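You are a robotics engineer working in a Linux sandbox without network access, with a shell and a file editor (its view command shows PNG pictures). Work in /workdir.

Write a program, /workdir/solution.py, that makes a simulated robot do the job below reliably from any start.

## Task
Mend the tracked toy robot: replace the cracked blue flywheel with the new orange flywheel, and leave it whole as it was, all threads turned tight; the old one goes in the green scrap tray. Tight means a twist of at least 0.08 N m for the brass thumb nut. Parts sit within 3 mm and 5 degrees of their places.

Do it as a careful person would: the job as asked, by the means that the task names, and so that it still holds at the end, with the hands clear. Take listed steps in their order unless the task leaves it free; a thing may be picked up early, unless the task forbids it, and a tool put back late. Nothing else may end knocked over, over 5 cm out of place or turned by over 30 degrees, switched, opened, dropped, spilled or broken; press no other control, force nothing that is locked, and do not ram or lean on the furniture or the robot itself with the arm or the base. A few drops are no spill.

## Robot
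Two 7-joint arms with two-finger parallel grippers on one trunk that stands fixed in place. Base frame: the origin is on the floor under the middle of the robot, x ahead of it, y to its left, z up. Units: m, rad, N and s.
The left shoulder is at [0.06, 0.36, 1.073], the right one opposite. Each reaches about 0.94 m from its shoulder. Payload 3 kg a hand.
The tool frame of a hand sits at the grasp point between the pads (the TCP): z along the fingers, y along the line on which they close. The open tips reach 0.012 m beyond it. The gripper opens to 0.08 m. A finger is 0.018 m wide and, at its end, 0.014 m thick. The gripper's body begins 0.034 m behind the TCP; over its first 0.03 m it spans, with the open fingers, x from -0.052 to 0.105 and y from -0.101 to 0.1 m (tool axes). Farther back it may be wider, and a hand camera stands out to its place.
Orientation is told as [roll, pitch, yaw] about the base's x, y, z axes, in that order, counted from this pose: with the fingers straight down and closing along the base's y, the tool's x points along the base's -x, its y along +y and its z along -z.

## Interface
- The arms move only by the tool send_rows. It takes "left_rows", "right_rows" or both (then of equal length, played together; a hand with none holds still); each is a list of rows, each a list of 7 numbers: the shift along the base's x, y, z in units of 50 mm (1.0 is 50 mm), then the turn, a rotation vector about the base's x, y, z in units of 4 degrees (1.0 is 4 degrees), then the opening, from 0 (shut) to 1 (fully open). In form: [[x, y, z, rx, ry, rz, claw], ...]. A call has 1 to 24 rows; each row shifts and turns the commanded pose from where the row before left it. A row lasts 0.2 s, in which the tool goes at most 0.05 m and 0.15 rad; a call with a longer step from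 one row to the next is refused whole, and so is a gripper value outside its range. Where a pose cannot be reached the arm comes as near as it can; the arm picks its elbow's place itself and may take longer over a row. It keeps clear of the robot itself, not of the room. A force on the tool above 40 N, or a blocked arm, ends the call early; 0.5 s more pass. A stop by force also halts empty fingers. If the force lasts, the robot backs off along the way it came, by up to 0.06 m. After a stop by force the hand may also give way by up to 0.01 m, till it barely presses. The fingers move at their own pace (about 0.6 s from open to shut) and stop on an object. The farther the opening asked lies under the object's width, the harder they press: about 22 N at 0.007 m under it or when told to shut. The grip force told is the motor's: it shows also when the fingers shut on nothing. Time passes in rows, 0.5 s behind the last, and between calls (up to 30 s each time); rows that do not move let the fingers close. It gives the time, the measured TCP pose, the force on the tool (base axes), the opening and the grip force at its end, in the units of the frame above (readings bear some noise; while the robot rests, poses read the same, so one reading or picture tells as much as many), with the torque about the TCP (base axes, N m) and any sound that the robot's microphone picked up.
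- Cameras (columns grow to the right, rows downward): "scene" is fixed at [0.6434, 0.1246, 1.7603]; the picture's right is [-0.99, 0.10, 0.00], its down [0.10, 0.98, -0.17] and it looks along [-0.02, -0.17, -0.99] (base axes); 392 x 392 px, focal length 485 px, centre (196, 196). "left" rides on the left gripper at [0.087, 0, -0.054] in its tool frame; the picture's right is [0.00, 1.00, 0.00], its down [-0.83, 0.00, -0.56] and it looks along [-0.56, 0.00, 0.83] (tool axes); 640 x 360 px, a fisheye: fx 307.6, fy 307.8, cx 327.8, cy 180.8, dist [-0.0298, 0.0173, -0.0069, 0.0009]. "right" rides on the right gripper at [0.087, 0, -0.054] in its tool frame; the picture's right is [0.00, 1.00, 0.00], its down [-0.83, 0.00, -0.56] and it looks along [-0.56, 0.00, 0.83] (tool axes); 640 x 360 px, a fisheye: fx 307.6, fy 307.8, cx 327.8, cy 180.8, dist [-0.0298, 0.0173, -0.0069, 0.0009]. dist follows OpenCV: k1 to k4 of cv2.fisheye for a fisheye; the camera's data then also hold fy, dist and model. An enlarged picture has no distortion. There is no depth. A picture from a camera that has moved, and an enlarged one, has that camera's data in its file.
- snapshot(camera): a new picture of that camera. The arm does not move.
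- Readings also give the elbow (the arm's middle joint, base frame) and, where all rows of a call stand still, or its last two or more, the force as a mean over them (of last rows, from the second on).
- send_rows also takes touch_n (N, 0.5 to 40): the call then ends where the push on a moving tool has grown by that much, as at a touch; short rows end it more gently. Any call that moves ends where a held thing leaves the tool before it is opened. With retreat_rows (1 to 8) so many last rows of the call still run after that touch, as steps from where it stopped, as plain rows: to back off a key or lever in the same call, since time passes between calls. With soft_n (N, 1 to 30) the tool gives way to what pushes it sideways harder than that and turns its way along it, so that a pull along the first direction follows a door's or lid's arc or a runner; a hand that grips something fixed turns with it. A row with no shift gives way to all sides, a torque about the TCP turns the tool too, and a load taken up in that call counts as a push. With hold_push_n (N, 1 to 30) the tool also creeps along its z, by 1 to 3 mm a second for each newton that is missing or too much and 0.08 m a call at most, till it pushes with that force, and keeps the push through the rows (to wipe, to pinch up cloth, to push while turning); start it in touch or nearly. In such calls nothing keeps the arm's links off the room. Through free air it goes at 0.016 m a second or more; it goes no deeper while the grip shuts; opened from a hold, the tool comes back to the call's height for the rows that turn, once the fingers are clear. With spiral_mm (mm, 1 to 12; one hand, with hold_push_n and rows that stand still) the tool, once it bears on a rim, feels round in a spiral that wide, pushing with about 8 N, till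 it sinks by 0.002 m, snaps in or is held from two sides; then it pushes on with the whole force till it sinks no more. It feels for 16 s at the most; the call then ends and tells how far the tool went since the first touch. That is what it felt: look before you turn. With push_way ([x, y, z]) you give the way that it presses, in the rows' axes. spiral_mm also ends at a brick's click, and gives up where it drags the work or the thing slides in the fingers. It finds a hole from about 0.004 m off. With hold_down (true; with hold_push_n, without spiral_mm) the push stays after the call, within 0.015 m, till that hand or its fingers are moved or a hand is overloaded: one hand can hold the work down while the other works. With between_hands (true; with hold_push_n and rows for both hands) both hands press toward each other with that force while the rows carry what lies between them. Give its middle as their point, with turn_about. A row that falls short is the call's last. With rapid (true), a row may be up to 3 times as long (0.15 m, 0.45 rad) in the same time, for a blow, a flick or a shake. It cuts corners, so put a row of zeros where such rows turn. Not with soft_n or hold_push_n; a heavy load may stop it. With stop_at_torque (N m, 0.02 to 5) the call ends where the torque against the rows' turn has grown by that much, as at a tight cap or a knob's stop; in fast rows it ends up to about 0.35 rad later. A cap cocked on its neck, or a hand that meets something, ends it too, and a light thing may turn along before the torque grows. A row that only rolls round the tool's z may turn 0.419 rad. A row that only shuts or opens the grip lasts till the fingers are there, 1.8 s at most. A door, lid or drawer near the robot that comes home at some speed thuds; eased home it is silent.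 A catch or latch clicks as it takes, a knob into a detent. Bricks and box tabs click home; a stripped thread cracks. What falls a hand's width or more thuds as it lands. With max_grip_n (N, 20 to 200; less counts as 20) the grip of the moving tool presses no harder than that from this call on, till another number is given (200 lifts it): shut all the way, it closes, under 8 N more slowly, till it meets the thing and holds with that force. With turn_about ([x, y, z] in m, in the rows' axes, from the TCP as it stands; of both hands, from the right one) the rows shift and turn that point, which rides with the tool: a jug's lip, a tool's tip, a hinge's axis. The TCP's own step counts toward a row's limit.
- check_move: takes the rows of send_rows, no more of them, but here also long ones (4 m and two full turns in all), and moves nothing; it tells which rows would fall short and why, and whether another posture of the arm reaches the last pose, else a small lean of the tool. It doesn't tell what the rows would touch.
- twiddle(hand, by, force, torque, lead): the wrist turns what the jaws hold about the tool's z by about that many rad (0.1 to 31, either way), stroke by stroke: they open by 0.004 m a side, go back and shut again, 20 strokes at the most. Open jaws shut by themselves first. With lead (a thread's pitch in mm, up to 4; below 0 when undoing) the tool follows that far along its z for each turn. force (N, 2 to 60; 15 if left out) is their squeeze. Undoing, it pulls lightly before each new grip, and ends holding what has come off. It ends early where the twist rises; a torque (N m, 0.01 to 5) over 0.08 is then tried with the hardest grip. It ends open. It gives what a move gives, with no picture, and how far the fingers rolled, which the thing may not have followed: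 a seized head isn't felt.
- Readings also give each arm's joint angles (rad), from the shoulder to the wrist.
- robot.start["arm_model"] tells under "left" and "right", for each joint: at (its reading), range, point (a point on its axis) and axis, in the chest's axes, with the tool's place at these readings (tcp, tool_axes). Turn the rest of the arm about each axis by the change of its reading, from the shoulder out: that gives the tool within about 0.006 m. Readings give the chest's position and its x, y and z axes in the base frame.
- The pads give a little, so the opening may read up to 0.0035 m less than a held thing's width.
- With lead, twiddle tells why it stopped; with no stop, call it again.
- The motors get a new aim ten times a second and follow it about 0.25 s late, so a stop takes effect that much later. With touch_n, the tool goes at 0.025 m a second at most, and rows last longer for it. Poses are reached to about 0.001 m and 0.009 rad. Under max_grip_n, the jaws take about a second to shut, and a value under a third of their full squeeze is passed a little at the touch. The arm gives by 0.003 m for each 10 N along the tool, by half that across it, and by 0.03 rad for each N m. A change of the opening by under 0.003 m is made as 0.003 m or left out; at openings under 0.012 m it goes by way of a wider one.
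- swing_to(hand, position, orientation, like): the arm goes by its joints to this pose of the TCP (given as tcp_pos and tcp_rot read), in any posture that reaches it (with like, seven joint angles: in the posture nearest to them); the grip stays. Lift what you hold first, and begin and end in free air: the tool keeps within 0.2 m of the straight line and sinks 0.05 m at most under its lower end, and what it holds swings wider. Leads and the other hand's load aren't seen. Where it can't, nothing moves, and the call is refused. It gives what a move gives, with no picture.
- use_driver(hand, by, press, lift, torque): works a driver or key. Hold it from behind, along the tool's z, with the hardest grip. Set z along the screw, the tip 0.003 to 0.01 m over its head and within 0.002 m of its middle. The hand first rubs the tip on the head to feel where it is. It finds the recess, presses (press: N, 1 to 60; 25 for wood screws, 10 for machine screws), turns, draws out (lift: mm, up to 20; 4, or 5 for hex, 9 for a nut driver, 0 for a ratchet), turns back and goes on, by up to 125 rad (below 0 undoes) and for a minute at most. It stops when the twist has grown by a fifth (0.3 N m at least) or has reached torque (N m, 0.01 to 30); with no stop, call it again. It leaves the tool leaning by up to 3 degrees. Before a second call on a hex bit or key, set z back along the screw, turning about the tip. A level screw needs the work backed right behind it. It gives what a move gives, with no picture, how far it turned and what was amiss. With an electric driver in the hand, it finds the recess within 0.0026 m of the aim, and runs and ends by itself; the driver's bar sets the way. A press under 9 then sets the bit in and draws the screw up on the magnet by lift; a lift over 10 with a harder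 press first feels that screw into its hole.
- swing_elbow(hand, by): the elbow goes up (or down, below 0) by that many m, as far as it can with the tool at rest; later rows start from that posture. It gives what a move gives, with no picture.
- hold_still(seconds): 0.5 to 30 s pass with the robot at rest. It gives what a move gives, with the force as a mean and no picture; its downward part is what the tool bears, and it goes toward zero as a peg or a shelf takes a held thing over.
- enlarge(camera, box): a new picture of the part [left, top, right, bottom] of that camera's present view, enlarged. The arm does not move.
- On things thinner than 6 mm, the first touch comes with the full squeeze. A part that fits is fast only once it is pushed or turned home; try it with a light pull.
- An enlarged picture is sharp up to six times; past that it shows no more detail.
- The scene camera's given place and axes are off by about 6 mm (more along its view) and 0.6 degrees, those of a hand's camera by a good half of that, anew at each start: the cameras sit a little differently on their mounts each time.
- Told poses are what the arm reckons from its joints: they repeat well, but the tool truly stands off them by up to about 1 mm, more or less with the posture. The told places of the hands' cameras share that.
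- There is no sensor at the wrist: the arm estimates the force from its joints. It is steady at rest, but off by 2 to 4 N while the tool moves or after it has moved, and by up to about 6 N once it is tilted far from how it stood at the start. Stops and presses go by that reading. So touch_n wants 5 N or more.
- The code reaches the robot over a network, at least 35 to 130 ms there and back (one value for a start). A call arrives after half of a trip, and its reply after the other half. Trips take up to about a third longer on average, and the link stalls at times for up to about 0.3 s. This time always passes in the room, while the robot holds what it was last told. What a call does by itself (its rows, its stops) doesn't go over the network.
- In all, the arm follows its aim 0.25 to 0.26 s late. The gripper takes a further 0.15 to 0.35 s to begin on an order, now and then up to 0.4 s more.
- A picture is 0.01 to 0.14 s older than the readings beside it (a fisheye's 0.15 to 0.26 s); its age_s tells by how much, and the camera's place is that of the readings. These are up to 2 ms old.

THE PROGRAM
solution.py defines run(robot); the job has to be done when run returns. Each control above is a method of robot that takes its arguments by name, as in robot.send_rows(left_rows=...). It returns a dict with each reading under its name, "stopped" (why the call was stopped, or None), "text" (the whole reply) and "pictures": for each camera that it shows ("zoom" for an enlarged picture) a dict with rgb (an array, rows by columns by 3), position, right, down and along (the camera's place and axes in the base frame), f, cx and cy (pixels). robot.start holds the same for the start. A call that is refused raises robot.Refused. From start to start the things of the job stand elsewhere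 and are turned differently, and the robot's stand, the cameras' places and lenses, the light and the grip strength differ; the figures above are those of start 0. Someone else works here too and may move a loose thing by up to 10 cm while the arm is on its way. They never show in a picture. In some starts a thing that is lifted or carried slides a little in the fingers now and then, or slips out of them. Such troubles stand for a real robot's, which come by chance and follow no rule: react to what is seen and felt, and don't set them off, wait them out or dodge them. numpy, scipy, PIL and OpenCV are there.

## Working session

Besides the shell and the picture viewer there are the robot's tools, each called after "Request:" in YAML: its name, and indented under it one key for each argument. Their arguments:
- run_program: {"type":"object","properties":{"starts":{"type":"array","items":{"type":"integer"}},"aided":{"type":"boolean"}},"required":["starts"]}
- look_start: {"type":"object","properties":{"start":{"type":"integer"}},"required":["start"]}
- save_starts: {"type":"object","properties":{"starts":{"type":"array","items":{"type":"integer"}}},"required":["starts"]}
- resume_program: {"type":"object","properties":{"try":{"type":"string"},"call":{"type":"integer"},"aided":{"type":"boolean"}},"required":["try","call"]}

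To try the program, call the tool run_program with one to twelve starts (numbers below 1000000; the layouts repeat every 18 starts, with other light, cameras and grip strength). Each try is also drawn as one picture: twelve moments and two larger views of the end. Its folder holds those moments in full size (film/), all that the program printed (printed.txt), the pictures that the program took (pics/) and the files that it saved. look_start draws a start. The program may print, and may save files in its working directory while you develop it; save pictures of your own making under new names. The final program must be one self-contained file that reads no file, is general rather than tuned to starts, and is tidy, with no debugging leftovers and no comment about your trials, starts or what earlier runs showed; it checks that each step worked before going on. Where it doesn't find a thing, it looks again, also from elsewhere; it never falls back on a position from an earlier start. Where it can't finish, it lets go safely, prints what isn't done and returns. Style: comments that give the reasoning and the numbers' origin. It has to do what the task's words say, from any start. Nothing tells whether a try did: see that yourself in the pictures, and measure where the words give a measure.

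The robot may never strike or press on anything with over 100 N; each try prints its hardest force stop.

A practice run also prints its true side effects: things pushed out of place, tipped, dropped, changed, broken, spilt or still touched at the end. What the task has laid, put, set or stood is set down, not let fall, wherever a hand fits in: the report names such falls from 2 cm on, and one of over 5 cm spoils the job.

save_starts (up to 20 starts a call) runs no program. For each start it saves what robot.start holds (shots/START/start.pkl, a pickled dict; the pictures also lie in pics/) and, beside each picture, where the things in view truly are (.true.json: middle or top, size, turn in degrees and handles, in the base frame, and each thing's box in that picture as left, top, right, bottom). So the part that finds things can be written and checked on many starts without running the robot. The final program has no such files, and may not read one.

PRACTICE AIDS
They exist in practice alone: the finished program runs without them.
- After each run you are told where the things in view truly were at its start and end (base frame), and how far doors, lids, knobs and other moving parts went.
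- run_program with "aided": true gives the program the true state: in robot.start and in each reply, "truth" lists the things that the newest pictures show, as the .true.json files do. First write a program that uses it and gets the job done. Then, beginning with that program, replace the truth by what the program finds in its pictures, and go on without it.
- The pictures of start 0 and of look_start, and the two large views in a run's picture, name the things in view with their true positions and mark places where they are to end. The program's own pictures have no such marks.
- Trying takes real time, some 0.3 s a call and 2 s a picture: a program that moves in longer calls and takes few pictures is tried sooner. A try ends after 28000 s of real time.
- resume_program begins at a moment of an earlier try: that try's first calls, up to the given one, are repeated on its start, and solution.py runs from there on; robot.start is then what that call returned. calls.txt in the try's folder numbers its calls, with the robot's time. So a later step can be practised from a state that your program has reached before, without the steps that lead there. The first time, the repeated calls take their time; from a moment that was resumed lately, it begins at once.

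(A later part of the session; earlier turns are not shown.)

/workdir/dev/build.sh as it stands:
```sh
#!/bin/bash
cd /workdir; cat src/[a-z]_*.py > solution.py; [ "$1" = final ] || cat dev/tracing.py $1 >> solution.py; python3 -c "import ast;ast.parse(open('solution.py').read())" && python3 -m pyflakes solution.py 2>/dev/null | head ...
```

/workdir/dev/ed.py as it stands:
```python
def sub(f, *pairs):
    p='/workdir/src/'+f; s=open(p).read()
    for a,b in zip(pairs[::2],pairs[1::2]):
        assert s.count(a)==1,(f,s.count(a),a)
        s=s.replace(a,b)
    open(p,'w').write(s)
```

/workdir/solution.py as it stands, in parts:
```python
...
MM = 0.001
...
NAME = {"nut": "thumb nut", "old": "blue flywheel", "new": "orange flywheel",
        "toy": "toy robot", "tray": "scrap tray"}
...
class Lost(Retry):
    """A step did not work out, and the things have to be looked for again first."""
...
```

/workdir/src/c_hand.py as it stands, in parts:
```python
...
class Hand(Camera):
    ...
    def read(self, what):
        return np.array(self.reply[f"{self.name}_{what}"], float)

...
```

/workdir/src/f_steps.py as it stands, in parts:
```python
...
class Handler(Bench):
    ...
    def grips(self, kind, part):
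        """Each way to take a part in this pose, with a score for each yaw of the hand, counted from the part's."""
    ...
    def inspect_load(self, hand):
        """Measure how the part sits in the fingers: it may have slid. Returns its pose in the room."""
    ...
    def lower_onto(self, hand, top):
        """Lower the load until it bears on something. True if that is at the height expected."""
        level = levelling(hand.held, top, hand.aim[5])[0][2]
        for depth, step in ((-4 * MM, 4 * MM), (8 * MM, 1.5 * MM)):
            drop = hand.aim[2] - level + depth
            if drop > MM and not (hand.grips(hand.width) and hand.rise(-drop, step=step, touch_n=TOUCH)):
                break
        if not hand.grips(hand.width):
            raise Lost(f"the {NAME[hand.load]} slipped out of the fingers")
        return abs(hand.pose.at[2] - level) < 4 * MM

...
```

```bash
cd /workdir; sed -n 258,390p src/f_steps.py
```

```text
                free = [terrain.top(middle + shift, RADIUS[kind] + margin * MM) < foot + 8 * MM
                        for margin in (-3, 5, 13, 21, 29)]
                if not free[0]:
                    break
                after = upright(part.at + shift) if rights else part.shifted(shift)
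                yield shift, 3 * any(self.grips(kind, after)) + 0.3 * sum(free) + rights

    def touches(self, top, terrain):
        """Each way to rest the shut fingertips on a point, with a score for each yaw. Their edge
        is enough where their middle cannot get, and a leaning hand has only its lowest edge."""
        for hand, pitch, y in product(self.hands, LEANS, (0, -11 * MM, 11 * MM)):
            for x in [-PAD * np.sign(pitch)] if pitch else (0, -8 * MM, 8 * MM):
                touch = Pose([x, y, TIP], tool_axes([0, pitch, 0]).T)
                cost = abs(pitch) + 120 * np.hypot(x, y) + 0.5 * (not hand.calibrated)
                yield hand, touch, rate(hand, touch, top, STEPS, 0, terrain) - cost

    def draw_clear(self, kind):
        """Where the fingers do not fit round a part, rest their shut tips on it and draw it into the open."""
        part, terrain = self.where[kind], self.terrain(kind)
        corners = np.vstack(solids(kind, part))
        top = corners[corners[:, 2] > corners[:, 2].max() - 2 * MM].mean(0) if part.tumbled else part.at
        touches = sorted(self.touches(top, terrain), key=lambda way: way[2].max())[-12:]
        best, choice = -np.inf, None
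        for (hand, touch, scores), (shift, merit) in product(touches, self.drags(kind)):
            scores = merit + scores + sum(rate(hand, touch, top + k * shift, STEPS, 0, terrain) for k in (0.5, 1)) / 4
            if scores.max() > best:
                best, choice = scores.max(), (hand, shift, *levelling(touch, top, STEPS[scores.argmax()]))
        if choice:
            hand, shift, at, angles = choice
            self.travel(hand, at + 15 * MM * UP, angles, gap=0)
            if not hand.rise(-22 * MM, step=1.5 * MM, touch_n=TOUCH):
                hand.rise(-2.5 * MM)    # about 8 N, by the arm's give
                hand.move(hand.aim[:3] + shift - 1.5 * MM * UP, step=4 * MM)
            self.fallen.add(kind)

    def make_room(self, kind):
        """There is no grip for the part. If more views do not show one, change how the things lie."""
        self.extend_map(min(self.hands, key=lambda hand: apart(hand.shoulder, self.where[kind].at)), kind)
        if self.choose_grip(kind, self.spots(kind)):
            return
        if self.in_tray(kind):
            if kind != "old" and self.in_tray("old"):
                self.set_aside("old")
        elif lowest(kind, self.where[kind]) < self.table + 3 * MM:      # anything loose under it would slide along
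            self.draw_clear(kind)

    def set_aside(self, kind):
        """Lay a part level on a free place on the table."""
        spots = self.spots(kind)
        hand = self.take(kind, spots)
        if hand is None:
            self.make_room(kind)
            raise Lost(f"there was no way to take the {NAME[kind]} where it lay")
        if kind == "nut" and hand.pose.carry(hand.held).inverted:
            self.turn_over(hand)
        self.lay(self.carrier(), spots)

    def inspect_stud(self, hand):
        """Measure the stud's tip, past the load. A wheel on the stud gives its distance more exactly."""
        toy, stack = self.where["toy"], self.stack()
        view = hand.close(toy.at - 12 * MM * UP, 32 * MM)
        if view:
            view.block(np.vstack(solids(hand.load, hand.pose.carry(hand.held))))
            wheel = stack and self.measure(view, stack[0], self.where[stack[0]], 10 * MM, 6 * MM)
            if wheel:
                self.note(stack[0], wheel)
                axis = Pose(wheel.at - WHEEL_TOP * UP, share=wheel.share)
                tip = refine(view, STUD.covered([(0, 24, -21, -11)]), axis,
                             [1 * MM, 1 * MM, 0.05 * MM, 0.002, 0.002, 0.001], (1, 0.6, 0.3, 0.2))
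                if tip.share <= FOUND:      # glare hides it, but the wheel's bore has only 0.3 mm of play
                    tip = axis
            else:
                tip = fit(view, STUD, upright(toy.at), 10 * MM, 4 * MM, lean=0.01)
            if tip.share > FOUND and abs(tip.at[2] - toy.at[2]) < 4 * MM:
                self.where["toy"] = upright([*tip.at[:2], toy.at[2]], toy.yaw)
                return tip.at
        raise Lost("the stud is not where it was")

    def inspect_heading(self, hand):
        toy = self.where["toy"]
        seen = self.measure(hand.wide(), "toy", toy, 3 * MM, 0)
        if seen:
            self.where["toy"] = upright(toy.at, seen.yaw)
        return seen is not None

    def mount(self, kind, lugs=None):
        """Put a part on the stud; `lugs` is a wheel's yaw on the toy. If no grip suits both ends of
        the way, the part is first laid where a better one can be had."""
        def seat():
            return [Place(self.seat(kind), 0, None if lugs is None else self.where["toy"].yaw + lugs)]

        hand = self.take(kind, seat())
        # The bore forgives about 1 mm. After a miss, measure anew and try a little to each side.
        for aside in 0.8 * MM * np.array([[0, 0, 0], [0, 0, 0], [1, 0, 0], [-1, 0, 0], [0, 1, 0], [0, -1, 0]]):
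            choice = hand and self.choose_place(hand, seat())
            if not choice:
                self.set_aside(kind)
                return
            # From this high the camera sees the stud past the part.
            view_point = self.where["toy"].at + (36 * MM if kind == "nut" else 55 * MM) * UP
            self.travel(hand, *levelling(hand.held, view_point, choice[1]))
            tip = self.inspect_stud(hand)
            part, yaw = self.inspect_load(hand), hand.aim[5]
            if lugs is not None:
                self.inspect_heading(hand)
                yaw += np.clip(wrap(seat()[0].yaw - part.yaw, TURN / 2), -0.2, 0.2)
            hand.settle(*levelling(hand.held, tip + aside + (HEIGHT[kind] + 3 * MM) * UP, yaw))
            hand.rise(-7.5 * MM, step=2 * MM)
            entered = self.inspect_load(hand).at[2] < tip[2] + HEIGHT[kind] - 2.5 * MM
            # A nut that has caught on the stud's edge can still slide in after the picture.
            if entered or kind == "nut" and self.thread_holds(hand):
                self.lower_onto(hand, self.seat(kind) + THREAD * (kind == "nut") * UP)
                self.release(hand)
                self.inspect(hand, kind)
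                return
            hand.rise(12 * MM, step=4 * MM)
        self.set_aside(kind)
        raise Retry(f"the {NAME[kind]} would not go on the stud")


# ---------------------------------------------------------------------------------------------
# The job

TOOTH = TURN / 24       # of the nut's knurl
FIRM_PUSH = 15          # N; under it the toy stands a twist of over 0.15 N m before it slides round


class Job(Handler):
    def __init__(self, robot):
        super().__init__(robot)
        self.tight_height = None    # of the nut over the wheel, as it was found
        self.press = 8 * MM         # how much lower the hand has to aim for the firm push
        self.scrapped = self.tight = self.checked = False
```

```bash
cd /workdir; cat src/a_head.py src/c_hand.py
```

```text
"""Mend the tracked toy robot: swap its cracked flywheel for the new one.

The thumb nut is unscrewed and set aside, the old wheel goes into the scrap tray, the new wheel
goes on the stud, and the nut is screwed back on and tightened.

Everything is located by laying an edge model of it over enlarged pictures: glare can wash the
colour out of a part, but not its outline. Every step starts from a fresh look and ends with a
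check, so a part that was moved or has slipped is looked for again and the step is repeated.
"""
from collections import Counter, namedtuple
from contextlib import suppress
from functools import lru_cache, partial
from itertools import product

import cv2
import numpy as np
from scipy.ndimage import label, maximum_filter1d
from scipy.optimize import least_squares
from scipy.spatial.transform import Rotation

MM = 0.001
TURN = 2 * np.pi
UP = np.array([0.0, 0.0, 1.0])

# Sizes of the things, measured in calibrated pictures of them. A part's frame lies in the middle
# of its top face (a wheel's x along its lugs), the toy's at the tip of its stud (x toward the
# nose), the tray's in the middle of its foot.
NAME = {"nut": "thumb nut", "old": "blue flywheel", "new": "orange flywheel",
        "toy": "toy robot", "tray": "scrap tray"}
RADIUS = {"nut": 12 * MM, "old": 24 * MM, "new": 24 * MM}
HEIGHT = {"nut": 14 * MM, "old": 10 * MM, "new": 10 * MM}
SPAN = {"nut": 12 * MM, "old": 29.5 * MM, "new": 29.5 * MM, "toy": 67 * MM, "tray": 68 * MM}
RIM = {"nut": 8.4 * MM, "old": 10 * MM, "new": 10 * MM}     # the height of what the pads can hold
STUD_TIP = 67 * MM      # above the table
TRACK_TOP = 24 * MM     # above the table
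WHEEL_TOP = -11 * MM    # top of a seated wheel, from the stud's tip
NUT_TOP = 3 * MM        # top of the tight nut, from the stud's tip
THREAD = 6 * MM         # the nut rises this far before it is free
LEAD = 1 * MM           # per turn
TRAY_FLOOR = 4 * MM
TRAY_RIM = 26 * MM


class Retry(Exception):
    """A step did not work out, but can be begun again."""


class Lost(Retry):
    """A step did not work out, and the things have to be looked for again first."""


def wrap(angle, period=TURN):
    return (angle + period / 2) % period - period / 2


def heading(angle):
    return np.stack([np.cos(angle), np.sin(angle), np.zeros_like(angle)], -1)


def rotation(vector):
    return Rotation.from_rotvec(vector).as_matrix()


def unit(vectors):
    return vectors / np.maximum(np.linalg.norm(vectors, axis=-1, keepdims=True), 1e-12)


def apart(a, b):
    """Horizontal distance."""
    return np.linalg.norm(np.asarray(a)[..., :2] - np.asarray(b)[..., :2], axis=-1)


class Pose:
    """A place and its axes (columns); `share` is how much of the model a picture bore out."""

    def __init__(self, at, axes=np.eye(3), share=0.0):
        self.at, self.axes, self.share = np.array(at, float), axes, share

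    @property
    def yaw(self):
        return np.arctan2(self.axes[1, 0], self.axes[0, 0])

    @property
    def tilt(self):
        return np.arccos(np.clip(self.axes[2, 2], -1, 1))

    @property
    def tumbled(self):
        return self.tilt > 0.15     # a level part is measured within 0.04 rad of level

    @property
    def inverted(self):
        return self.tilt > 2.4      # let go at this tilt, the nut settles on its head

    @property
    def upper_side(self):
        """The end of its axis that will point up once the part is let go."""
        return self.axes[:, 2] * (-1 if self.inverted else 1)

    def points(self, local):
        return self.at + np.asarray(local) @ self.axes.T

    def shifted(self, by):
        return Pose(self.at + by, self.axes)

    def carry(self, local):
        return Pose(self.points(local.at), self.axes @ local.axes)

    def relative(self, other):
        return Pose((other.at - self.at) @ self.axes, self.axes.T @ other.axes)


def upright(at, yaw=0.0):
    return Pose(at, rotation(yaw * UP))




# ---------------------------------------------------------------------------------------------
# Cameras and hands

FINGERS_DOWN = np.diag([-1.0, 1.0, -1.0])   # the tool's axes at zero roll, pitch and yaw
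TIP = 12 * MM           # the fingertips, beyond the TCP
PAD = 9 * MM            # half a finger's width
LEANS = (-0.4, -0.25, 0, 0.2, 0.35, 0.5, 0.65)  # pitches at which the gripper's body stays 20 mm over the table
TOUCH = 8               # N; twice the error of the force reading while the arm moves


def tool_axes(angles):
    return Rotation.from_euler("xyz", angles).as_matrix() @ FINGERS_DOWN


def box(xs, ys, zs):
    return np.array([(x, y, z) for x in xs for y in ys for z in zs], float)


def finger(side, gap):
    """Points round one finger in the tool frame: the pad, and the shank that widens toward the palm."""
    section = ((0, TIP), (7 * MM, TIP), (14 * MM, TIP), (14 * MM, -5 * MM), (0, -10 * MM), (24 * MM, -22 * MM))
    return np.array([(x, side * (gap / 2 + y), z) for x in (-PAD, 0, PAD) for y, z in section])


def underside(xs, ys, z):
    """Points under 10 mm apart on a rectangle that is given in mm."""
    return MM * box(*(np.linspace(low, high, (high - low) // 10 + 2) for low, high in (xs, ys)), [z])


# The gripper's body, measured in pictures of it: the rail that the fingers run on, the block behind
# it, the camera in front, the camera's arm, and the wrist.
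PALM = np.vstack([underside((-20, 20), (-101, 101), -34), underside((-52, -28), (-18, 18), -45),
                  underside((80, 105), (-14, 14), -49), underside((28, 72), (-9, 9), -60),
                  underside((-44, 44), (-44, 44), -90)])


class Camera:
    """Takes pictures, and keeps the correction of the place that the camera is told to have."""

    def __init__(self, robot, name):
        self.robot, self.name = robot, name
        self.first = robot.start["pictures"][name]
        self.fix = np.zeros(6)

    def told(self):
        return self.first

    def view(self, picture):
        return View(picture, self.fix)

    def shift(self, by):
        """Take the camera to stand this much (in base axes) from where it was thought to."""
        self.fix = self.fix + np.r_[View(self.told(), self.fix).axes @ by, 0, 0, 0]

    def wide(self):
        return self.view(self.robot.snapshot(camera=self.name)["pictures"][self.name])

    def close(self, point, half):
        """An enlarged picture of what lies within `half` of the point, or None if that is out of view."""
        now = View(self.told(), self.fix)
        middle = now.project(point)
        if not now.shows(middle):
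            return None
        # More than a sixfold enlargement shows no more detail.
        half = np.clip(half * now.pixels_per_metre(point), now.size[0] / 12, now.size[1] / 2 - 1)
        middle = np.clip(middle, half, now.size - half)
        corners = [int(value) for value in (*(middle - half), *(middle + half))]
        return self.view(self.robot.enlarge(camera=self.name, box=corners)["pictures"]["zoom"])


class Hand(Camera):
    """An arm with its camera. `aim` is the commanded x, y, z, roll, pitch, yaw and opening."""

    def __init__(self, robot, name):
        super().__init__(robot, name)
        self.reply = robot.start
        self.side = 1 if name == "left" else -1
        chest = Pose(robot.start["chest position"], np.array(robot.start["chest axes"]).T)
        self.shoulder = chest.points([0.06, 0.36 * self.side, 0])
        self.home = chest.points([0.40, 0.42 * self.side, 0.03])    # clear of the table and the other arm
        camera_axes = np.array([self.first["right"], self.first["down"], self.first["along"]]).T
        self.mount = self.pose.relative(Pose(self.first["position"], camera_axes))
        self.aim = np.array([*self.read("tcp_pos"), *self.read("tcp_rot"), self.read("finger_gap")])
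        self.calibrated = self.parked = False
        self.load = None    # the kind of part in the fingers
        self.held = None    # its pose in the tool frame
        self.width = None   # its width between the pads
        self.doubts = 0     # searches made since it was taken

    def read(self, what):
        return np.array(self.reply[f"{self.name}_{what}"], float)

    @property
    def pose(self):
        return Pose(self.read("tcp_pos"), tool_axes(self.read("tcp_rot")))

    def told(self):
        camera = self.pose.carry(self.mount)
        return {**self.first, "position": camera.at, **dict(zip(("right", "down", "along"), camera.axes.T))}

    def view(self, picture):
        view = super().view(picture)
        for side in (1, -1):
            view.block(self.pose.points(finger(side, self.read("finger_gap"))))
        return view

    def outline(self, gap):
        return np.vstack([finger(1, gap), finger(-1, gap), PALM])

    def yaw_range(self, point):
        """What the last joint's range leaves of the yaw, with 0.2 rad in hand at both ends."""
        bearing = np.arctan2(*(point - self.shoulder)[1::-1])
        return np.sort(bearing + self.side * np.array([-3.45, 1.75]))

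    def spare_reach(self, at, axes):
        """From the arm model: the wrist lies 0.207 m behind the TCP and 0.088 m aside, toward the
        shoulder, and can be 0.719 m from the shoulder at the most."""
        along = axes[..., 2]
        wrist = at - 0.207 * along - self.shoulder
        ahead = (wrist * along).sum(-1)
        return 0.719 - np.hypot(ahead, np.linalg.norm(wrist - ahead[..., None] * along, axis=-1) - 0.088)

    def within_reach(self, at, angles):
        """The place, drawn toward the shoulder if the arm is too short for it."""
        while self.spare_reach(at, tool_axes(angles)) < 5 * MM and apart(at, self.shoulder) > 0.3:
            at = at + 2 * MM * unit((self.shoulder - at) * [1, 1, 0])
        return at

    def follow(self, waypoints, step=40 * MM, **stops):
        """Go through these aims in rows of at most `step`. False if the move ended early."""
        aims, self.parked = [self.aim], False
        for goal in np.array(waypoints, float):
            change = goal - aims[-1]
            # A row may turn 0.15 rad, or 0.419 rad if it only rolls round the tool's z.
            only_rolls = not change[:5].any() and not goal[3:5].any()
            count = max(np.linalg.norm(change[:3]) / step, abs(change[3:6]).sum() / (0.4 if only_rolls else 0.14))
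            leg = np.linspace(aims[-1], goal, max(1, int(np.ceil(count))) + 1)[1:]
            leg[:, 6] = goal[6]
            aims += list(leg)
        for first in range(0, len(aims) - 1, 24):
            part = np.array(aims[first:first + 25])
            turns = Rotation.from_euler("xyz", part[:, 3:6])
            rows = np.hstack([np.diff(part[:, :3], axis=0) / 0.05,
                              (turns[1:] * turns[:-1].inv()).as_rotvec(degrees=True) / 4,
                              np.clip(part[1:, 6:] / 0.08, 0, 1)])
            self.reply = self.robot.send_rows(**{f"{self.name}_rows": rows.tolist()}, **stops)
            self.aim = part[-1].copy()
            if self.reply["stopped"] or np.linalg.norm(self.pose.at - self.aim[:3]) > 15 * MM:
                angles = self.read("tcp_rot")
                nearest = part[np.linalg.norm(part[:, :3] - self.pose.at, axis=1).argmin(), 5]
                angles[2] = nearest + wrap(angles[2] - nearest)
                self.aim = np.array([*self.pose.at, *angles, self.aim[6]])
                return False
        return True

    def changed(self, at=None, angles=None, gap=None):
        aim = self.aim.copy()
        for index, value in ((slice(0, 3), at), (slice(3, 6), angles), (6, gap)):
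            if value is not None:
                aim[index] = value
        return aim

    def move(self, at=None, angles=None, gap=None, **options):
        return self.follow([self.changed(at, angles, gap)], **options)

    def rise(self, by, **options):
        return self.move(self.aim[:3] + by * UP, **options)

    def settle(self, at, angles):
        """Go there and take out the error of up to 1 mm with which a pose is reached."""
        self.follow([self.changed(at, angles)] * 2, step=10 * MM)
        for _ in range(4):
            error = at - self.pose.at
            if np.linalg.norm(error[:2]) < 0.3 * MM or np.linalg.norm(error) > 5 * MM:
                break
            self.follow([self.changed(self.aim[:3] + error)] * 2)

    def unwind(self):
        """The elbow wanders aside during the work, and reaching out like that can wind the shoulder
        to the end of its range. So, in free air, bring the elbow back on top."""
        joints = self.read("joint angles")
        if abs(joints[2]) > 0.3:    # the upper arm's roll; only the elbow and the wrist are to stay bent
            with suppress(self.robot.Refused):
                self.reply = self.robot.swing_to(
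                    hand=self.name, position=self.aim[:3].tolist(), orientation=self.aim[3:6].tolist(),
                    like=(joints * [0, 0, 0, 1, 0, 1, 0]).tolist())

    def hold(self, kind, held, width):
        self.load, self.held, self.width, self.doubts = kind, held, width, 0

    def grips(self, width):
        """The pads give, so the opening may read 3.5 mm under the width."""
        return -5 * MM < self.read("finger_gap") - width < 2.5 * MM


def grip_on(depth, pitch=0.0):
    """The pose, in the tool frame, of a level part whose top is `depth` above the pads' lowest corner.
    The more the hand leans, the nearer to that corner the part is taken, so that enough pad is on it."""
    axes = tool_axes([0, pitch, 0]).T
    aside = -0.01 * pitch
    below_top = depth - (PAD - abs(aside)) * abs(np.sin(pitch))
    return Pose([aside, 0, TIP] + below_top * axes[:, 2], axes)


def levelling(held, top, yaw):
    """The hand's places and angles at which a part held like this is level, or as nearly level as
    the hand can lean, with its top at `top`."""
    x, y, z = Pose(held.at, FINGERS_DOWN @ held.axes).upper_side
    pitch = np.clip(-np.arctan2(x, z), LEANS[0] - 0.05, LEANS[-1] + 0.05)
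    angles = np.stack(np.broadcast_arrays(np.arctan2(y, max(z, 0.5)), pitch, yaw), -1)
    return top - tool_axes(angles) @ held.at, angles
```

```bash
cd /workdir; python3 - <<'EOF'
exec(open('dev/ed.py').read())
sub('f_steps.py',
'''        self.inspect_load(hand)
        return hand

    def thread_holds''',
'''        with suppress(Lost):    # here, too, a neighbour may hide it
            self.inspect_load(hand)
        hand.check_grip()
        return hand

    def thread_holds''',
'''        if not hand.grips(hand.width):
            raise Lost(f"the {NAME[hand.load]} slipped out of the fingers")
        return abs(''',
'''        hand.check_grip()
        return abs(''')
sub('c_hand.py',
'''        return -5 * MM < self.read("finger_gap") - width < 2.5 * MM
''',
'''        return -5 * MM < self.read("finger_gap") - width < 2.5 * MM

    def check_grip(self):
        if not self.grips(self.width):
            raise Lost(f"the {NAME[self.load]} is no longer held")
''')
EOF
awk 'length>120' src/*.py; dev/build.sh final; cp solution.py dev/solution_074.py; diff dev/solution_072.py solution.py
```

```text
1973 solution.py
432a433,443
> def fit_swung(view, model, guess, axis, reach, steps):
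>     """The pose of a part that may have swung about an axis. One fit takes up about 0.1 rad of that."""
>     poses = []
>     for step in sorted(range(-steps, steps + 1), key=abs):
>         swung = Pose(guess.at, rotation(0.12 * step * axis) @ guess.axes)
>         poses.append(fit(view, model, swung, reach, reach, lean=0.15))
>         if poses[-1].share > 0.75:
>             break
>     return max(poses, key=lambda pose: pose.share)
> 
> 
753a765,768
>     def check_grip(self):
>         if not self.grips(self.width):
>             raise Lost(f"the {NAME[self.load]} is no longer held")
> 
1430c1445,1447
<         self.inspect_load(hand)
---
>         with suppress(Lost):    # here, too, a neighbour may hide it
>             self.inspect_load(hand)
>         hand.check_grip()
1446,1450c1463,1467
<         view = hand.close(guess.at, SPAN[kind] + 10 * MM)
<         for swing in (0, 0.3, -0.3):    # it can only swing about the line on which the fingers close
<             swung = Pose(guess.at, rotation(swing * hand.pose.axes[:, 1]) @ guess.axes)
<             pose = self.measure(view, kind, swung, 8 * MM, 8 * MM, lean=0.15)
<             if pose and hand.grips(hand.width):
---
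>         # It can only slide along the pads, and swing about the line on which they close.
>         for reach, steps in ((8 * MM, 2), (2 * PAD, 8)):
>             view = hand.grips(hand.width) and hand.close(guess.at, SPAN[kind] + reach + 2 * MM)
>             pose = view and fit_swung(view, MODEL[kind], guess, hand.pose.axes[:, 1], reach, steps)
>             if pose and pose.share > FOUND:
1453,1454c1470,1471
<         hand.move()     # for a fresh reading of the opening
<         raise Retry(f"the {NAME[kind]} is not seen between the fingers")
---
>             hand.move()     # for a fresh reading of the opening
>         raise Lost(f"the {NAME[kind]} is not seen between the fingers")
1459,1462c1476,1480
<         if hand.aim[2] < level + 5 * MM or hand.rise(level + 4 * MM - hand.aim[2], step=4 * MM, touch_n=TOUCH):
<             hand.rise(level - 8 * MM - hand.aim[2], step=1.5 * MM, touch_n=TOUCH)
<         if not hand.grips(hand.width):
<             raise Lost(f"the {NAME[hand.load]} slipped out of the fingers")
---
>         for depth, step in ((-4 * MM, 4 * MM), (8 * MM, 1.5 * MM)):
>             drop = hand.aim[2] - level + depth
>             if drop > MM and not (hand.grips(hand.width) and hand.rise(-drop, step=step, touch_n=TOUCH)):
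>                 break
>         hand.check_grip()
1481,1483c1499,1503
<         now = self.inspect_load(hand)
<         hand.move(*levelling(hand.held, np.array([*top[:2], now.at[2]]), yaw))
<         if not self.lower_onto(hand, top):
---
>         seen = None
>         with suppress(Lost):    # a load that cannot be made out is set down by feel alone
>             seen = self.inspect_load(hand)
>             hand.move(*levelling(hand.held, np.array([*top[:2], seen.at[2]]), yaw))
>         if not self.lower_onto(hand, top) and seen:
```

Request:
run_program:
  starts: [18228,36000,36019,36038,36057,36076,36095,36114,36133,36152]

```text
start 18228: the program ran to its end; ended at 486 s after 321 calls; force stops 0; side effects: none; picture: runs/074_start18228/film.png
truly, at the start (base frame, m): tracked toy robot middle [0.68, -0.011, 0.833], turned -155.0 degrees; orange flywheel middle [0.732, 0.138, 0.805], turned -6.0 degrees; brass thumb nut middle [0.685, -0.009, 0.863], turned -155.0 degrees; cracked blue flywheel middle [0.685, -0.01, 0.851], turned -155.0 degrees; green scrap tray top [0.64, -0.18, 0.804], turned -87.0 degrees; green scrap tray middle [0.64, -0.18, 0.813], turned -87.0 degrees; blue armour brick middle [0.841, 0.325, 0.842], turned 10.0 degrees; white flipper toy robot rear wheels middle [0.844, 0.325, 0.811], turned to -0.0 degrees (shut 0.0, open 360.0)
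truly, at the end (base frame, m): tracked toy robot middle [0.674, -0.014, 0.833], turned -166.0 degrees; orange flywheel middle [0.679, -0.013, 0.851], turned 15.0 degrees; brass thumb nut middle [0.679, -0.013, 0.863], turned 52.0 degrees; cracked blue flywheel middle [0.64, -0.179, 0.809], turned -152.0 degrees; green scrap tray top [0.64, -0.18, 0.804], turned -87.0 degrees
truly, parts that move: white flipper toy robot rear wheels turns from 0 (shut) to 360 (open) degrees: -0 at the start, -0 to -0 on the way, -0 at the end; red score dial turns from 0 (shut) to 200 (open) degrees: 0 at the start, 0 to 0 on the way, 0 at the end; blue score dial turns from 0 (shut) to 200 (open) degrees: 0 at the start, 0 to 0 on the way, 0 at the end; grey scoop of the white robot turns from 0 (shut) to 70 (open) degrees: -0 at the start, -0 to -0 on the way, -0 at the end; white flipper toy robot front wheels turns from 0 (shut) to 360 (open) degrees: -0 at the start, -0 to -0 on the way, -0 at the end; dial turns from 0 (shut) to 355 (open) degrees: 0 at the start, 0 to 0 on the way, 0 at the end; bell plunger slides from 0 (shut) to 6 (open) mm: -0 at the start, -0 to -0 on the way, -0 at the end
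Trying to take off the nut: the right hand was stopped on its way.
The thumb nut has slipped out of the fingers.
The toy robot is mended.

start 36000: the program ran to its end; ended at 559 s after 368 calls; force stops 0; side effects: none; picture: runs/074_start36000/film.png
truly, at the start (base frame, m): tracked toy robot middle [0.819, -0.136, 0.833], turned -117.0 degrees; orange flywheel middle [0.726, 0.2, 0.805], turned 54.0 degrees; brass thumb nut middle [0.821, -0.132, 0.863], turned -117.0 degrees; cracked blue flywheel middle [0.821, -0.132, 0.851], turned -117.0 degrees; green scrap tray top [0.693, -0.004, 0.804], turned 94.0 degrees; green scrap tray middle [0.693, -0.004, 0.813], turned 94.0 degrees
truly, at the end (base frame, m): tracked toy robot middle [0.816, -0.131, 0.833], turned -116.0 degrees; orange flywheel middle [0.818, -0.127, 0.851], turned 64.0 degrees; brass thumb nut middle [0.818, -0.127, 0.863], turned 38.0 degrees; cracked blue flywheel middle [0.691, -0.008, 0.809], turned -118.0 degrees; green scrap tray top [0.693, -0.004, 0.804], turned 94.0 degrees
truly, parts that move: red score dial turns from 0 (shut) to 200 (open) degrees: 0 at the start, 0 to 0 on the way, 0 at the end; blue score dial turns from 0 (shut) to 200 (open) degrees: 0 at the start, 0 to 0 on the way, 0 at the end; white flipper toy robot rear wheels turns from 0 (shut) to 360 (open) degrees: -0 at the start, -0 to -0 on the way, -0 at the end; grey scoop of the white robot turns from 0 (shut) to 70 (open) degrees: -0 at the start, -0 to -0 on the way, -0 at the end; white flipper toy robot front wheels turns from 0 (shut) to 360 (open) degrees: -0 at the start, -0 to -0 on the way, -0 at the end
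The toy robot is mended.

start 36019: the program ran to its end; ended at 503 s after 326 calls; force stops 1, the hardest at 40 N; side effects: none; picture: runs/074_start36019/film.png
truly, at the start (base frame, m): tracked toy robot middle [0.612, 0.015, 0.833], turned -93.0 degrees; orange flywheel middle [0.708, 0.218, 0.805], turned -86.0 degrees; brass thumb nut middle [0.612, 0.019, 0.863], turned -93.0 degrees; cracked blue flywheel middle [0.612, 0.019, 0.851], turned -93.0 degrees; green scrap tray top [0.69, -0.13, 0.804], turned -87.0 degrees; green scrap tray middle [0.69, -0.13, 0.813], turned -87.0 degrees
truly, at the end (base frame, m): tracked toy robot middle [0.618, 0.022, 0.833], turned -95.0 degrees; orange flywheel middle [0.619, 0.027, 0.851], turned -96.0 degrees; brass thumb nut middle [0.619, 0.027, 0.863], turned 49.0 degrees; cracked blue flywheel middle [0.687, -0.129, 0.809], turned -79.0 degrees; green scrap tray top [0.69, -0.13, 0.804], turned -87.0 degrees
truly, parts that move: red score dial turns from 0 (shut) to 200 (open) degrees: 0 at the start, 0 to 0 on the way, 0 at the end; blue score dial turns from 0 (shut) to 200 (open) degrees: 0 at the start, 0 to 0 on the way, 0 at the end; white flipper toy robot rear wheels turns from 0 (shut) to 360 (open) degrees: -0 at the start, -0 to -0 on the way, -0 at the end; white flipper toy robot front wheels turns from 0 (shut) to 360 (open) degrees: -0 at the start, -0 to -0 on the way, -0 at the end; grey scoop of the white robot turns from 0 (shut) to 70 (open) degrees: -0 at the start, -0 to -0 on the way, -0 at the end
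Trying to find the things: the nut was not felt where it was seen.
Trying to tighten the nut: the hand was stopped while it turned the nut.
The toy robot is mended.

start 36038: the program ran to its end; ended at 393 s after 261 calls; force stops 0; side effects: none; picture: runs/074_start36038/film.png
truly, at the start (base frame, m): tracked toy robot middle [0.537, 0.091, 0.833], turned -145.0 degrees; orange flywheel middle [0.513, 0.21, 0.805], turned 144.0 degrees; brass thumb nut middle [0.54, 0.093, 0.863], turned -145.0 degrees; cracked blue flywheel middle [0.54, 0.093, 0.851], turned -145.0 degrees; green scrap tray top [0.59, -0.08, 0.804], turned -87.0 degrees; green scrap tray middle [0.59, -0.08, 0.813], turned -87.0 degrees; blue score dial middle [0.803, -0.119, 0.817], turned to 0.0 degrees (shut 0.0, open 200.0); blue armour brick middle [0.791, 0.425, 0.842], turned 10.0 degrees; red score dial middle [0.803, -0.027, 0.817], turned to 0.0 degrees (shut 0.0, open 200.0); white flipper toy robot rear wheels middle [0.794, 0.425, 0.811], turned to -0.0 degrees (shut 0.0, open 360.0); white flipper toy robot middle [0.831, 0.432, 0.819], turned 10.0 degrees; grey scoop of the white robot middle [0.848, 0.435, 0.824], turned to -0.0 degrees (shut 0.0, open 70.0); white flipper toy robot front wheels middle [0.838, 0.433, 0.811], turned to -0.0 degrees (shut 0.0, open 360.0); trophy cup middle [0.785, 0.1, 0.853], turned -100.0 degrees
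truly, at the end (base frame, m): tracked toy robot middle [0.538, 0.097, 0.833], turned -152.0 degrees; orange flywheel middle [0.543, 0.099, 0.851], turned -150.0 degrees; brass thumb nut middle [0.542, 0.099, 0.863], turned 0.0 degrees; cracked blue flywheel middle [0.591, -0.079, 0.809], turned -114.0 degrees; green scrap tray top [0.59, -0.08, 0.804], turned -87.0 degrees
truly, parts that move: blue score dial turns from 0 (shut) to 200 (open) degrees: 0 at the start, 0 to 0 on the way, 0 at the end; red score dial turns from 0 (shut) to 200 (open) degrees: 0 at the start, 0 to 0 on the way, 0 at the end; white flipper toy robot rear wheels turns from 0 (shut) to 360 (open) degrees: -0 at the start, -0 to -0 on the way, -0 at the end; grey scoop of the white robot turns from 0 (shut) to 70 (open) degrees: -0 at the start, -0 to -0 on the way, -0 at the end; white flipper toy robot front wheels turns from 0 (shut) to 360 (open) degrees: -0 at the start, -0 to -0 on the way, -0 at the end
The toy robot is mended.

start 36057: the program ran to its end; ended at 520 s after 341 calls; force stops 0; side effects: none; picture: runs/074_start36057/film.png
truly, at the start (base frame, m): tracked toy robot middle [0.718, -0.019, 0.833], turned -178.0 degrees; orange flywheel middle [0.62, 0.113, 0.805], turned 143.0 degrees; brass thumb nut middle [0.722, -0.018, 0.863], turned -178.0 degrees; cracked blue flywheel middle [0.722, -0.019, 0.851], turned -178.0 degrees; green scrap tray top [0.639, -0.153, 0.804], turned 60.0 degrees; green scrap tray middle [0.639, -0.153, 0.813], turned 60.0 degrees; blue armour brick middle [0.841, 0.275, 0.842], turned 10.0 degrees; white flipper toy robot rear wheels middle [0.844, 0.275, 0.811], turned to -0.0 degrees (shut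 0.0, open 360.0); white flipper toy robot middle [0.881, 0.282, 0.819], turned 10.0 degrees; grey scoop of the white robot middle [0.898, 0.285, 0.824], turned to -0.0 degrees (shut 0.0, open 70.0); white flipper toy robot front wheels middle [0.888, 0.283, 0.811], turned to -0.0 degrees (shut 0.0, open 360.0); blue score dial middle [0.853, -0.269, 0.817], turned to 0.0 degrees (shut 0.0, open 200.0)
truly, at the end (base frame, m): tracked toy robot middle [0.707, -0.021, 0.833], turned 175.0 degrees; orange flywheel middle [0.712, -0.021, 0.851], turned 176.0 degrees; brass thumb nut middle [0.712, -0.022, 0.863], turned 9.0 degrees; cracked blue flywheel middle [0.639, -0.153, 0.809], turned -176.0 degrees; green scrap tray top [0.639, -0.153, 0.804], turned 60.0 degrees
truly, parts that move: white flipper toy robot rear wheels turns from 0 (shut) to 360 (open) degrees: -0 at the start, -0 to -0 on the way, -0 at the end; grey scoop of the white robot turns from 0 (shut) to 70 (open) degrees: -0 at the start, -0 to -0 on the way, -0 at the end; white flipper toy robot front wheels turns from 0 (shut) to 360 (open) degrees: -0 at the start, -0 to -0 on the way, -0 at the end; blue score dial turns from 0 (shut) to 200 (open) degrees: 0 at the start, 0 to 0 on the way, 0 at the end; red score dial turns from 0 (shut) to 200 (open) degrees: 0 at the start, 0 to 0 on the way, 0 at the end
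The toy robot is mended.

start 36076: the program ran to its end; ended at 442 s after 287 calls; force stops 0; side effects: none; picture: runs/074_start36076/film.png
truly, at the start (base frame, m): tracked toy robot middle [0.717, 0.019, 0.833], turned -132.0 degrees; orange flywheel middle [0.799, 0.185, 0.805], turned -160.0 degrees; brass thumb nut middle [0.72, 0.022, 0.863], turned -132.0 degrees; cracked blue flywheel middle [0.72, 0.022, 0.851], turned -132.0 degrees; green scrap tray top [0.74, -0.13, 0.804], turned -87.0 degrees; green scrap tray middle [0.74, -0.13, 0.813], turned -87.0 degrees; blue score dial middle [0.953, -0.168, 0.817], turned to 0.0 degrees (shut 0.0, open 200.0); red score dial middle [0.953, -0.077, 0.817], turned to 0.0 degrees (shut 0.0, open 200.0); trophy cup middle [0.935, 0.05, 0.853], turned -100.0 degrees
truly, at the end (base frame, m): tracked toy robot middle [0.711, 0.023, 0.833], turned -146.0 degrees; orange flywheel middle [0.715, 0.026, 0.851], turned -145.0 degrees; brass thumb nut middle [0.715, 0.026, 0.863], turned 25.0 degrees; cracked blue flywheel middle [0.739, -0.13, 0.809], turned -128.0 degrees; green scrap tray top [0.74, -0.13, 0.804], turned -87.0 degrees
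truly, parts that move: blue score dial turns from 0 (shut) to 200 (open) degrees: 0 at the start, 0 to 0 on the way, 0 at the end; red score dial turns from 0 (shut) to 200 (open) degrees: 0 at the start, 0 to 0 on the way, 0 at the end; white flipper toy robot rear wheels turns from 0 (shut) to 360 (open) degrees: -0 at the start, -0 to -0 on the way, -0 at the end; white flipper toy robot front wheels turns from 0 (shut) to 360 (open) degrees: -0 at the start, -0 to -0 on the way, -0 at the end; grey scoop of the white robot turns from 0 (shut) to 70 (open) degrees: -0 at the start, -0 to -0 on the way, -0 at the end
The toy robot is mended.

start 36095: the program ran to its end; ended at 389 s after 252 calls; force stops 0; side effects: none; picture: runs/074_start36095/film.png
truly, at the start (base frame, m): tracked toy robot middle [0.646, 0.035, 0.833], turned -145.0 degrees; orange flywheel middle [0.766, 0.016, 0.805], turned -61.0 degrees; brass thumb nut middle [0.65, 0.038, 0.863], turned -145.0 degrees; cracked blue flywheel middle [0.65, 0.038, 0.851], turned -145.0 degrees; green scrap tray top [0.69, -0.13, 0.804], turned -87.0 degrees; green scrap tray middle [0.69, -0.13, 0.813], turned -87.0 degrees; blue score dial middle [0.903, -0.169, 0.817], turned to 0.0 degrees (shut 0.0, open 200.0); red score dial middle [0.903, -0.077, 0.817], turned to 0.0 degrees (shut 0.0, open 200.0); trophy cup middle [0.885, 0.05, 0.853], turned -100.0 degrees
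truly, at the end (base frame, m): tracked toy robot middle [0.647, 0.037, 0.833], turned -150.0 degrees; orange flywheel middle [0.652, 0.04, 0.851], turned -149.0 degrees; brass thumb nut middle [0.651, 0.04, 0.863], turned 3.0 degrees; cracked blue flywheel middle [0.689, -0.13, 0.809], turned -139.0 degrees; green scrap tray top [0.69, -0.13, 0.804], turned -87.0 degrees
truly, parts that move: blue score dial turns from 0 (shut) to 200 (open) degrees: 0 at the start, 0 to 0 on the way, 0 at the end; red score dial turns from 0 (shut) to 200 (open) degrees: 0 at the start, 0 to 0 on the way, 0 at the end; white flipper toy robot rear wheels turns from 0 (shut) to 360 (open) degrees: -0 at the start, -0 to -0 on the way, -0 at the end; white flipper toy robot front wheels turns from 0 (shut) to 360 (open) degrees: -0 at the start, -0 to -0 on the way, -0 at the end; grey scoop of the white robot turns from 0 (shut) to 70 (open) degrees: -0 at the start, -0 to -0 on the way, -0 at the end
The toy robot is mended.

start 36114: the program ran to its end; ended at 380 s after 244 calls; force stops 0; side effects: none; picture: runs/074_start36114/film.png
truly, at the start (base frame, m): tracked toy robot middle [0.595, 0.141, 0.833], turned -159.0 degrees; orange flywheel middle [0.599, 0.27, 0.805], turned -131.0 degrees; brass thumb nut middle [0.6, 0.143, 0.863], turned -159.0 degrees; cracked blue flywheel middle [0.6, 0.143, 0.851], turned -159.0 degrees; green scrap tray top [0.59, -0.08, 0.804], turned -87.0 degrees; green scrap tray middle [0.59, -0.08, 0.813], turned -87.0 degrees; blue score dial middle [0.803, -0.118, 0.817], turned to 0.0 degrees (shut 0.0, open 200.0); red score dial middle [0.803, -0.027, 0.817], turned to 0.0 degrees (shut 0.0, open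 200.0); trophy cup middle [0.785, 0.1, 0.853], turned -100.0 degrees; index card middle [0.95, -0.07, 0.8], turned -87.0 degrees; blue armour brick middle [0.79, 0.425, 0.842], turned 10.0 degrees
truly, at the end (base frame, m): tracked toy robot middle [0.601, 0.144, 0.833], turned -171.0 degrees; orange flywheel middle [0.606, 0.145, 0.851], turned -172.0 degrees; brass thumb nut middle [0.606, 0.145, 0.863], turned -144.0 degrees; cracked blue flywheel middle [0.59, -0.08, 0.809], turned -156.0 degrees; green scrap tray top [0.59, -0.08, 0.804], turned -87.0 degrees
truly, parts that move: blue score dial turns from 0 (shut) to 200 (open) degrees: 0 at the start, 0 to 0 on the way, 0 at the end; red score dial turns from 0 (shut) to 200 (open) degrees: 0 at the start, 0 to 0 on the way, 0 at the end; white flipper toy robot rear wheels turns from 0 (shut) to 360 (open) degrees: -0 at the start, -0 to -0 on the way, -0 at the end; grey scoop of the white robot turns from 0 (shut) to 70 (open) degrees: -0 at the start, -0 to -0 on the way, -0 at the end; white flipper toy robot front wheels turns from 0 (shut) to 360 (open) degrees: -0 at the start, -0 to -0 on the way, -0 at the end
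The toy robot is mended.

start 36133: the program ran to its end; ended at 521 s after 356 calls; force stops 0; side effects: none; picture: runs/074_start36133/film.png
truly, at the start (base frame, m): tracked toy robot middle [0.755, 0.016, 0.833], turned -126.0 degrees; orange flywheel middle [0.624, 0.008, 0.805], turned -139.0 degrees; brass thumb nut middle [0.757, 0.02, 0.863], turned -126.0 degrees; cracked blue flywheel middle [0.757, 0.02, 0.851], turned -126.0 degrees; green scrap tray top [0.69, -0.13, 0.804], turned -87.0 degrees; green scrap tray middle [0.69, -0.13, 0.813], turned -87.0 degrees
truly, at the end (base frame, m): tracked toy robot middle [0.743, 0.021, 0.833], turned -129.0 degrees; orange flywheel middle [0.747, 0.025, 0.851], turned -128.0 degrees; brass thumb nut middle [0.746, 0.024, 0.863], turned 112.0 degrees; cracked blue flywheel middle [0.689, -0.129, 0.809], turned -120.0 degrees; green scrap tray top [0.69, -0.13, 0.804], turned -87.0 degrees
truly, parts that move: red score dial turns from 0 (shut) to 200 (open) degrees: 0 at the start, 0 to 0 on the way, 0 at the end; blue score dial turns from 0 (shut) to 200 (open) degrees: 0 at the start, 0 to 0 on the way, 0 at the end; white flipper toy robot rear wheels turns from 0 (shut) to 360 (open) degrees: -0 at the start, -0 to -0 on the way, -0 at the end; grey scoop of the white robot turns from 0 (shut) to 70 (open) degrees: -0 at the start, -0 to -0 on the way, -0 at the end; white flipper toy robot front wheels turns from 0 (shut) to 360 (open) degrees: -0 at the start, -0 to -0 on the way, -0 at the end
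The toy robot is mended.

start 36152: the program ran to its end; ended at 444 s after 279 calls; force stops 0; side effects: none; picture: runs/074_start36152/film.png
truly, at the start (base frame, m): tracked toy robot middle [0.707, 0.046, 0.833], turned -132.0 degrees; orange flywheel middle [0.769, 0.168, 0.805], turned 160.0 degrees; brass thumb nut middle [0.71, 0.05, 0.863], turned -132.0 degrees; cracked blue flywheel middle [0.71, 0.05, 0.851], turned -132.0 degrees; green scrap tray top [0.74, -0.13, 0.804], turned -87.0 degrees; green scrap tray middle [0.74, -0.13, 0.813], turned -87.0 degrees; blue armour brick middle [0.94, 0.375, 0.842], turned 10.0 degrees
truly, at the end (base frame, m): tracked toy robot middle [0.713, 0.045, 0.833], turned -139.0 degrees; orange flywheel middle [0.716, 0.049, 0.851], turned -138.0 degrees; brass thumb nut middle [0.716, 0.048, 0.863], turned -42.0 degrees; cracked blue flywheel middle [0.743, -0.129, 0.809], turned -124.0 degrees; green scrap tray top [0.74, -0.13, 0.804], turned -87.0 degrees
truly, parts that move: red score dial turns from 0 (shut) to 200 (open) degrees: 0 at the start, 0 to 0 on the way, 0 at the end; blue score dial turns from 0 (shut) to 200 (open) degrees: 0 at the start, 0 to 0 on the way, 0 at the end; white flipper toy robot rear wheels turns from 0 (shut) to 360 (open) degrees: -0 at the start, -0 to -0 on the way, -0 at the end; grey scoop of the white robot turns from 0 (shut) to 70 (open) degrees: -0 at the start, -0 to -0 on the way, -0 at the end; white flipper toy robot front wheels turns from 0 (shut) to 360 (open) degrees: -0 at the start, -0 to -0 on the way, -0 at the end
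The toy robot is mended.
```

```bash
cd /workdir; ls runs/074_start36019 | head; head -c 1500 runs/074_start36019/calls.txt; echo ...; grep -n -i "stop" runs/074_start36019/calls.txt | cut -c1-300 | head -20
```

```text
calls.txt
film
film.png
pics
printed.txt
solution.py
1 2.5 s send_rows
2 5.2 s send_rows
3 5.3 s snapshot
4 5.6 s enlarge
5 11.9 s send_rows
6 14.0 s send_rows
7 14.1 s snapshot
8 14.2 s enlarge
9 18.2 s send_rows
10 18.3 s snapshot
11 18.4 s enlarge
12 22.2 s send_rows
13 22.3 s snapshot
14 22.4 s enlarge
15 26.2 s send_rows
16 26.4 s snapshot
17 26.5 s enlarge
18 30.1 s send_rows
19 32.1 s swing_to
20 32.3 s enlarge
21 32.6 s snapshot
22 34.1 s enlarge
23 34.8 s enlarge
24 35.0 s enlarge
25 35.2 s enlarge
26 35.6 s enlarge
27 40.0 s send_rows
28 40.1 s enlarge
29 43.9 s send_rows
30 44.0 s enlarge
31 47.8 s send_rows
32 47.9 s enlarge
33 51.7 s send_rows
34 51.8 s enlarge
35 57.4 s send_rows
36 62.2 s send_rows
37 63.2 s send_rows
38 67.0 s send_rows
39 68.7 s swing_to
40 68.8 s snapshot
41 69.2 s enlarge
42 75.3 s send_rows
43 76.9 s send_rows
44 77.1 s snapshot
45 77.2 s enlarge
46 81.1 s send_rows
47 81.2 s snapshot
48 81.3 s enlarge
49 85.1 s send_rows
50 85.2 s snapshot
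51 85.4 s enlarge
52 89.1 s send_rows
53 89.3 s snapshot
54 89.4 s enlarge
55 93.1 s send_rows
56 94.9 s swing_to
57 95.0 s enlarge
58 95.3 s snapshot
59 96.9 s enlarge
60 97.5 s enlarge
61 97.8 s enlarge
62 98.0 s enlarge
63 98.5 s enlarge
64 102.9 s send_rows
65 103.0 s enlarge
66 106.8 s send_rows
67 106.9 s enlarge
68 110.6 s send_rows
69 110.8 s enlarge
70 114.5 s send_rows
71 114.6 s enlarge
72 120.0 s send_rows
73 125.4 s send_rows
74 126.6 s send_rows
75 128.4 s send_rows
76 128.6 s enlarge
77 128.9 s snapshot
78 131.7 s send_rows
79 133.2 s send_...
```

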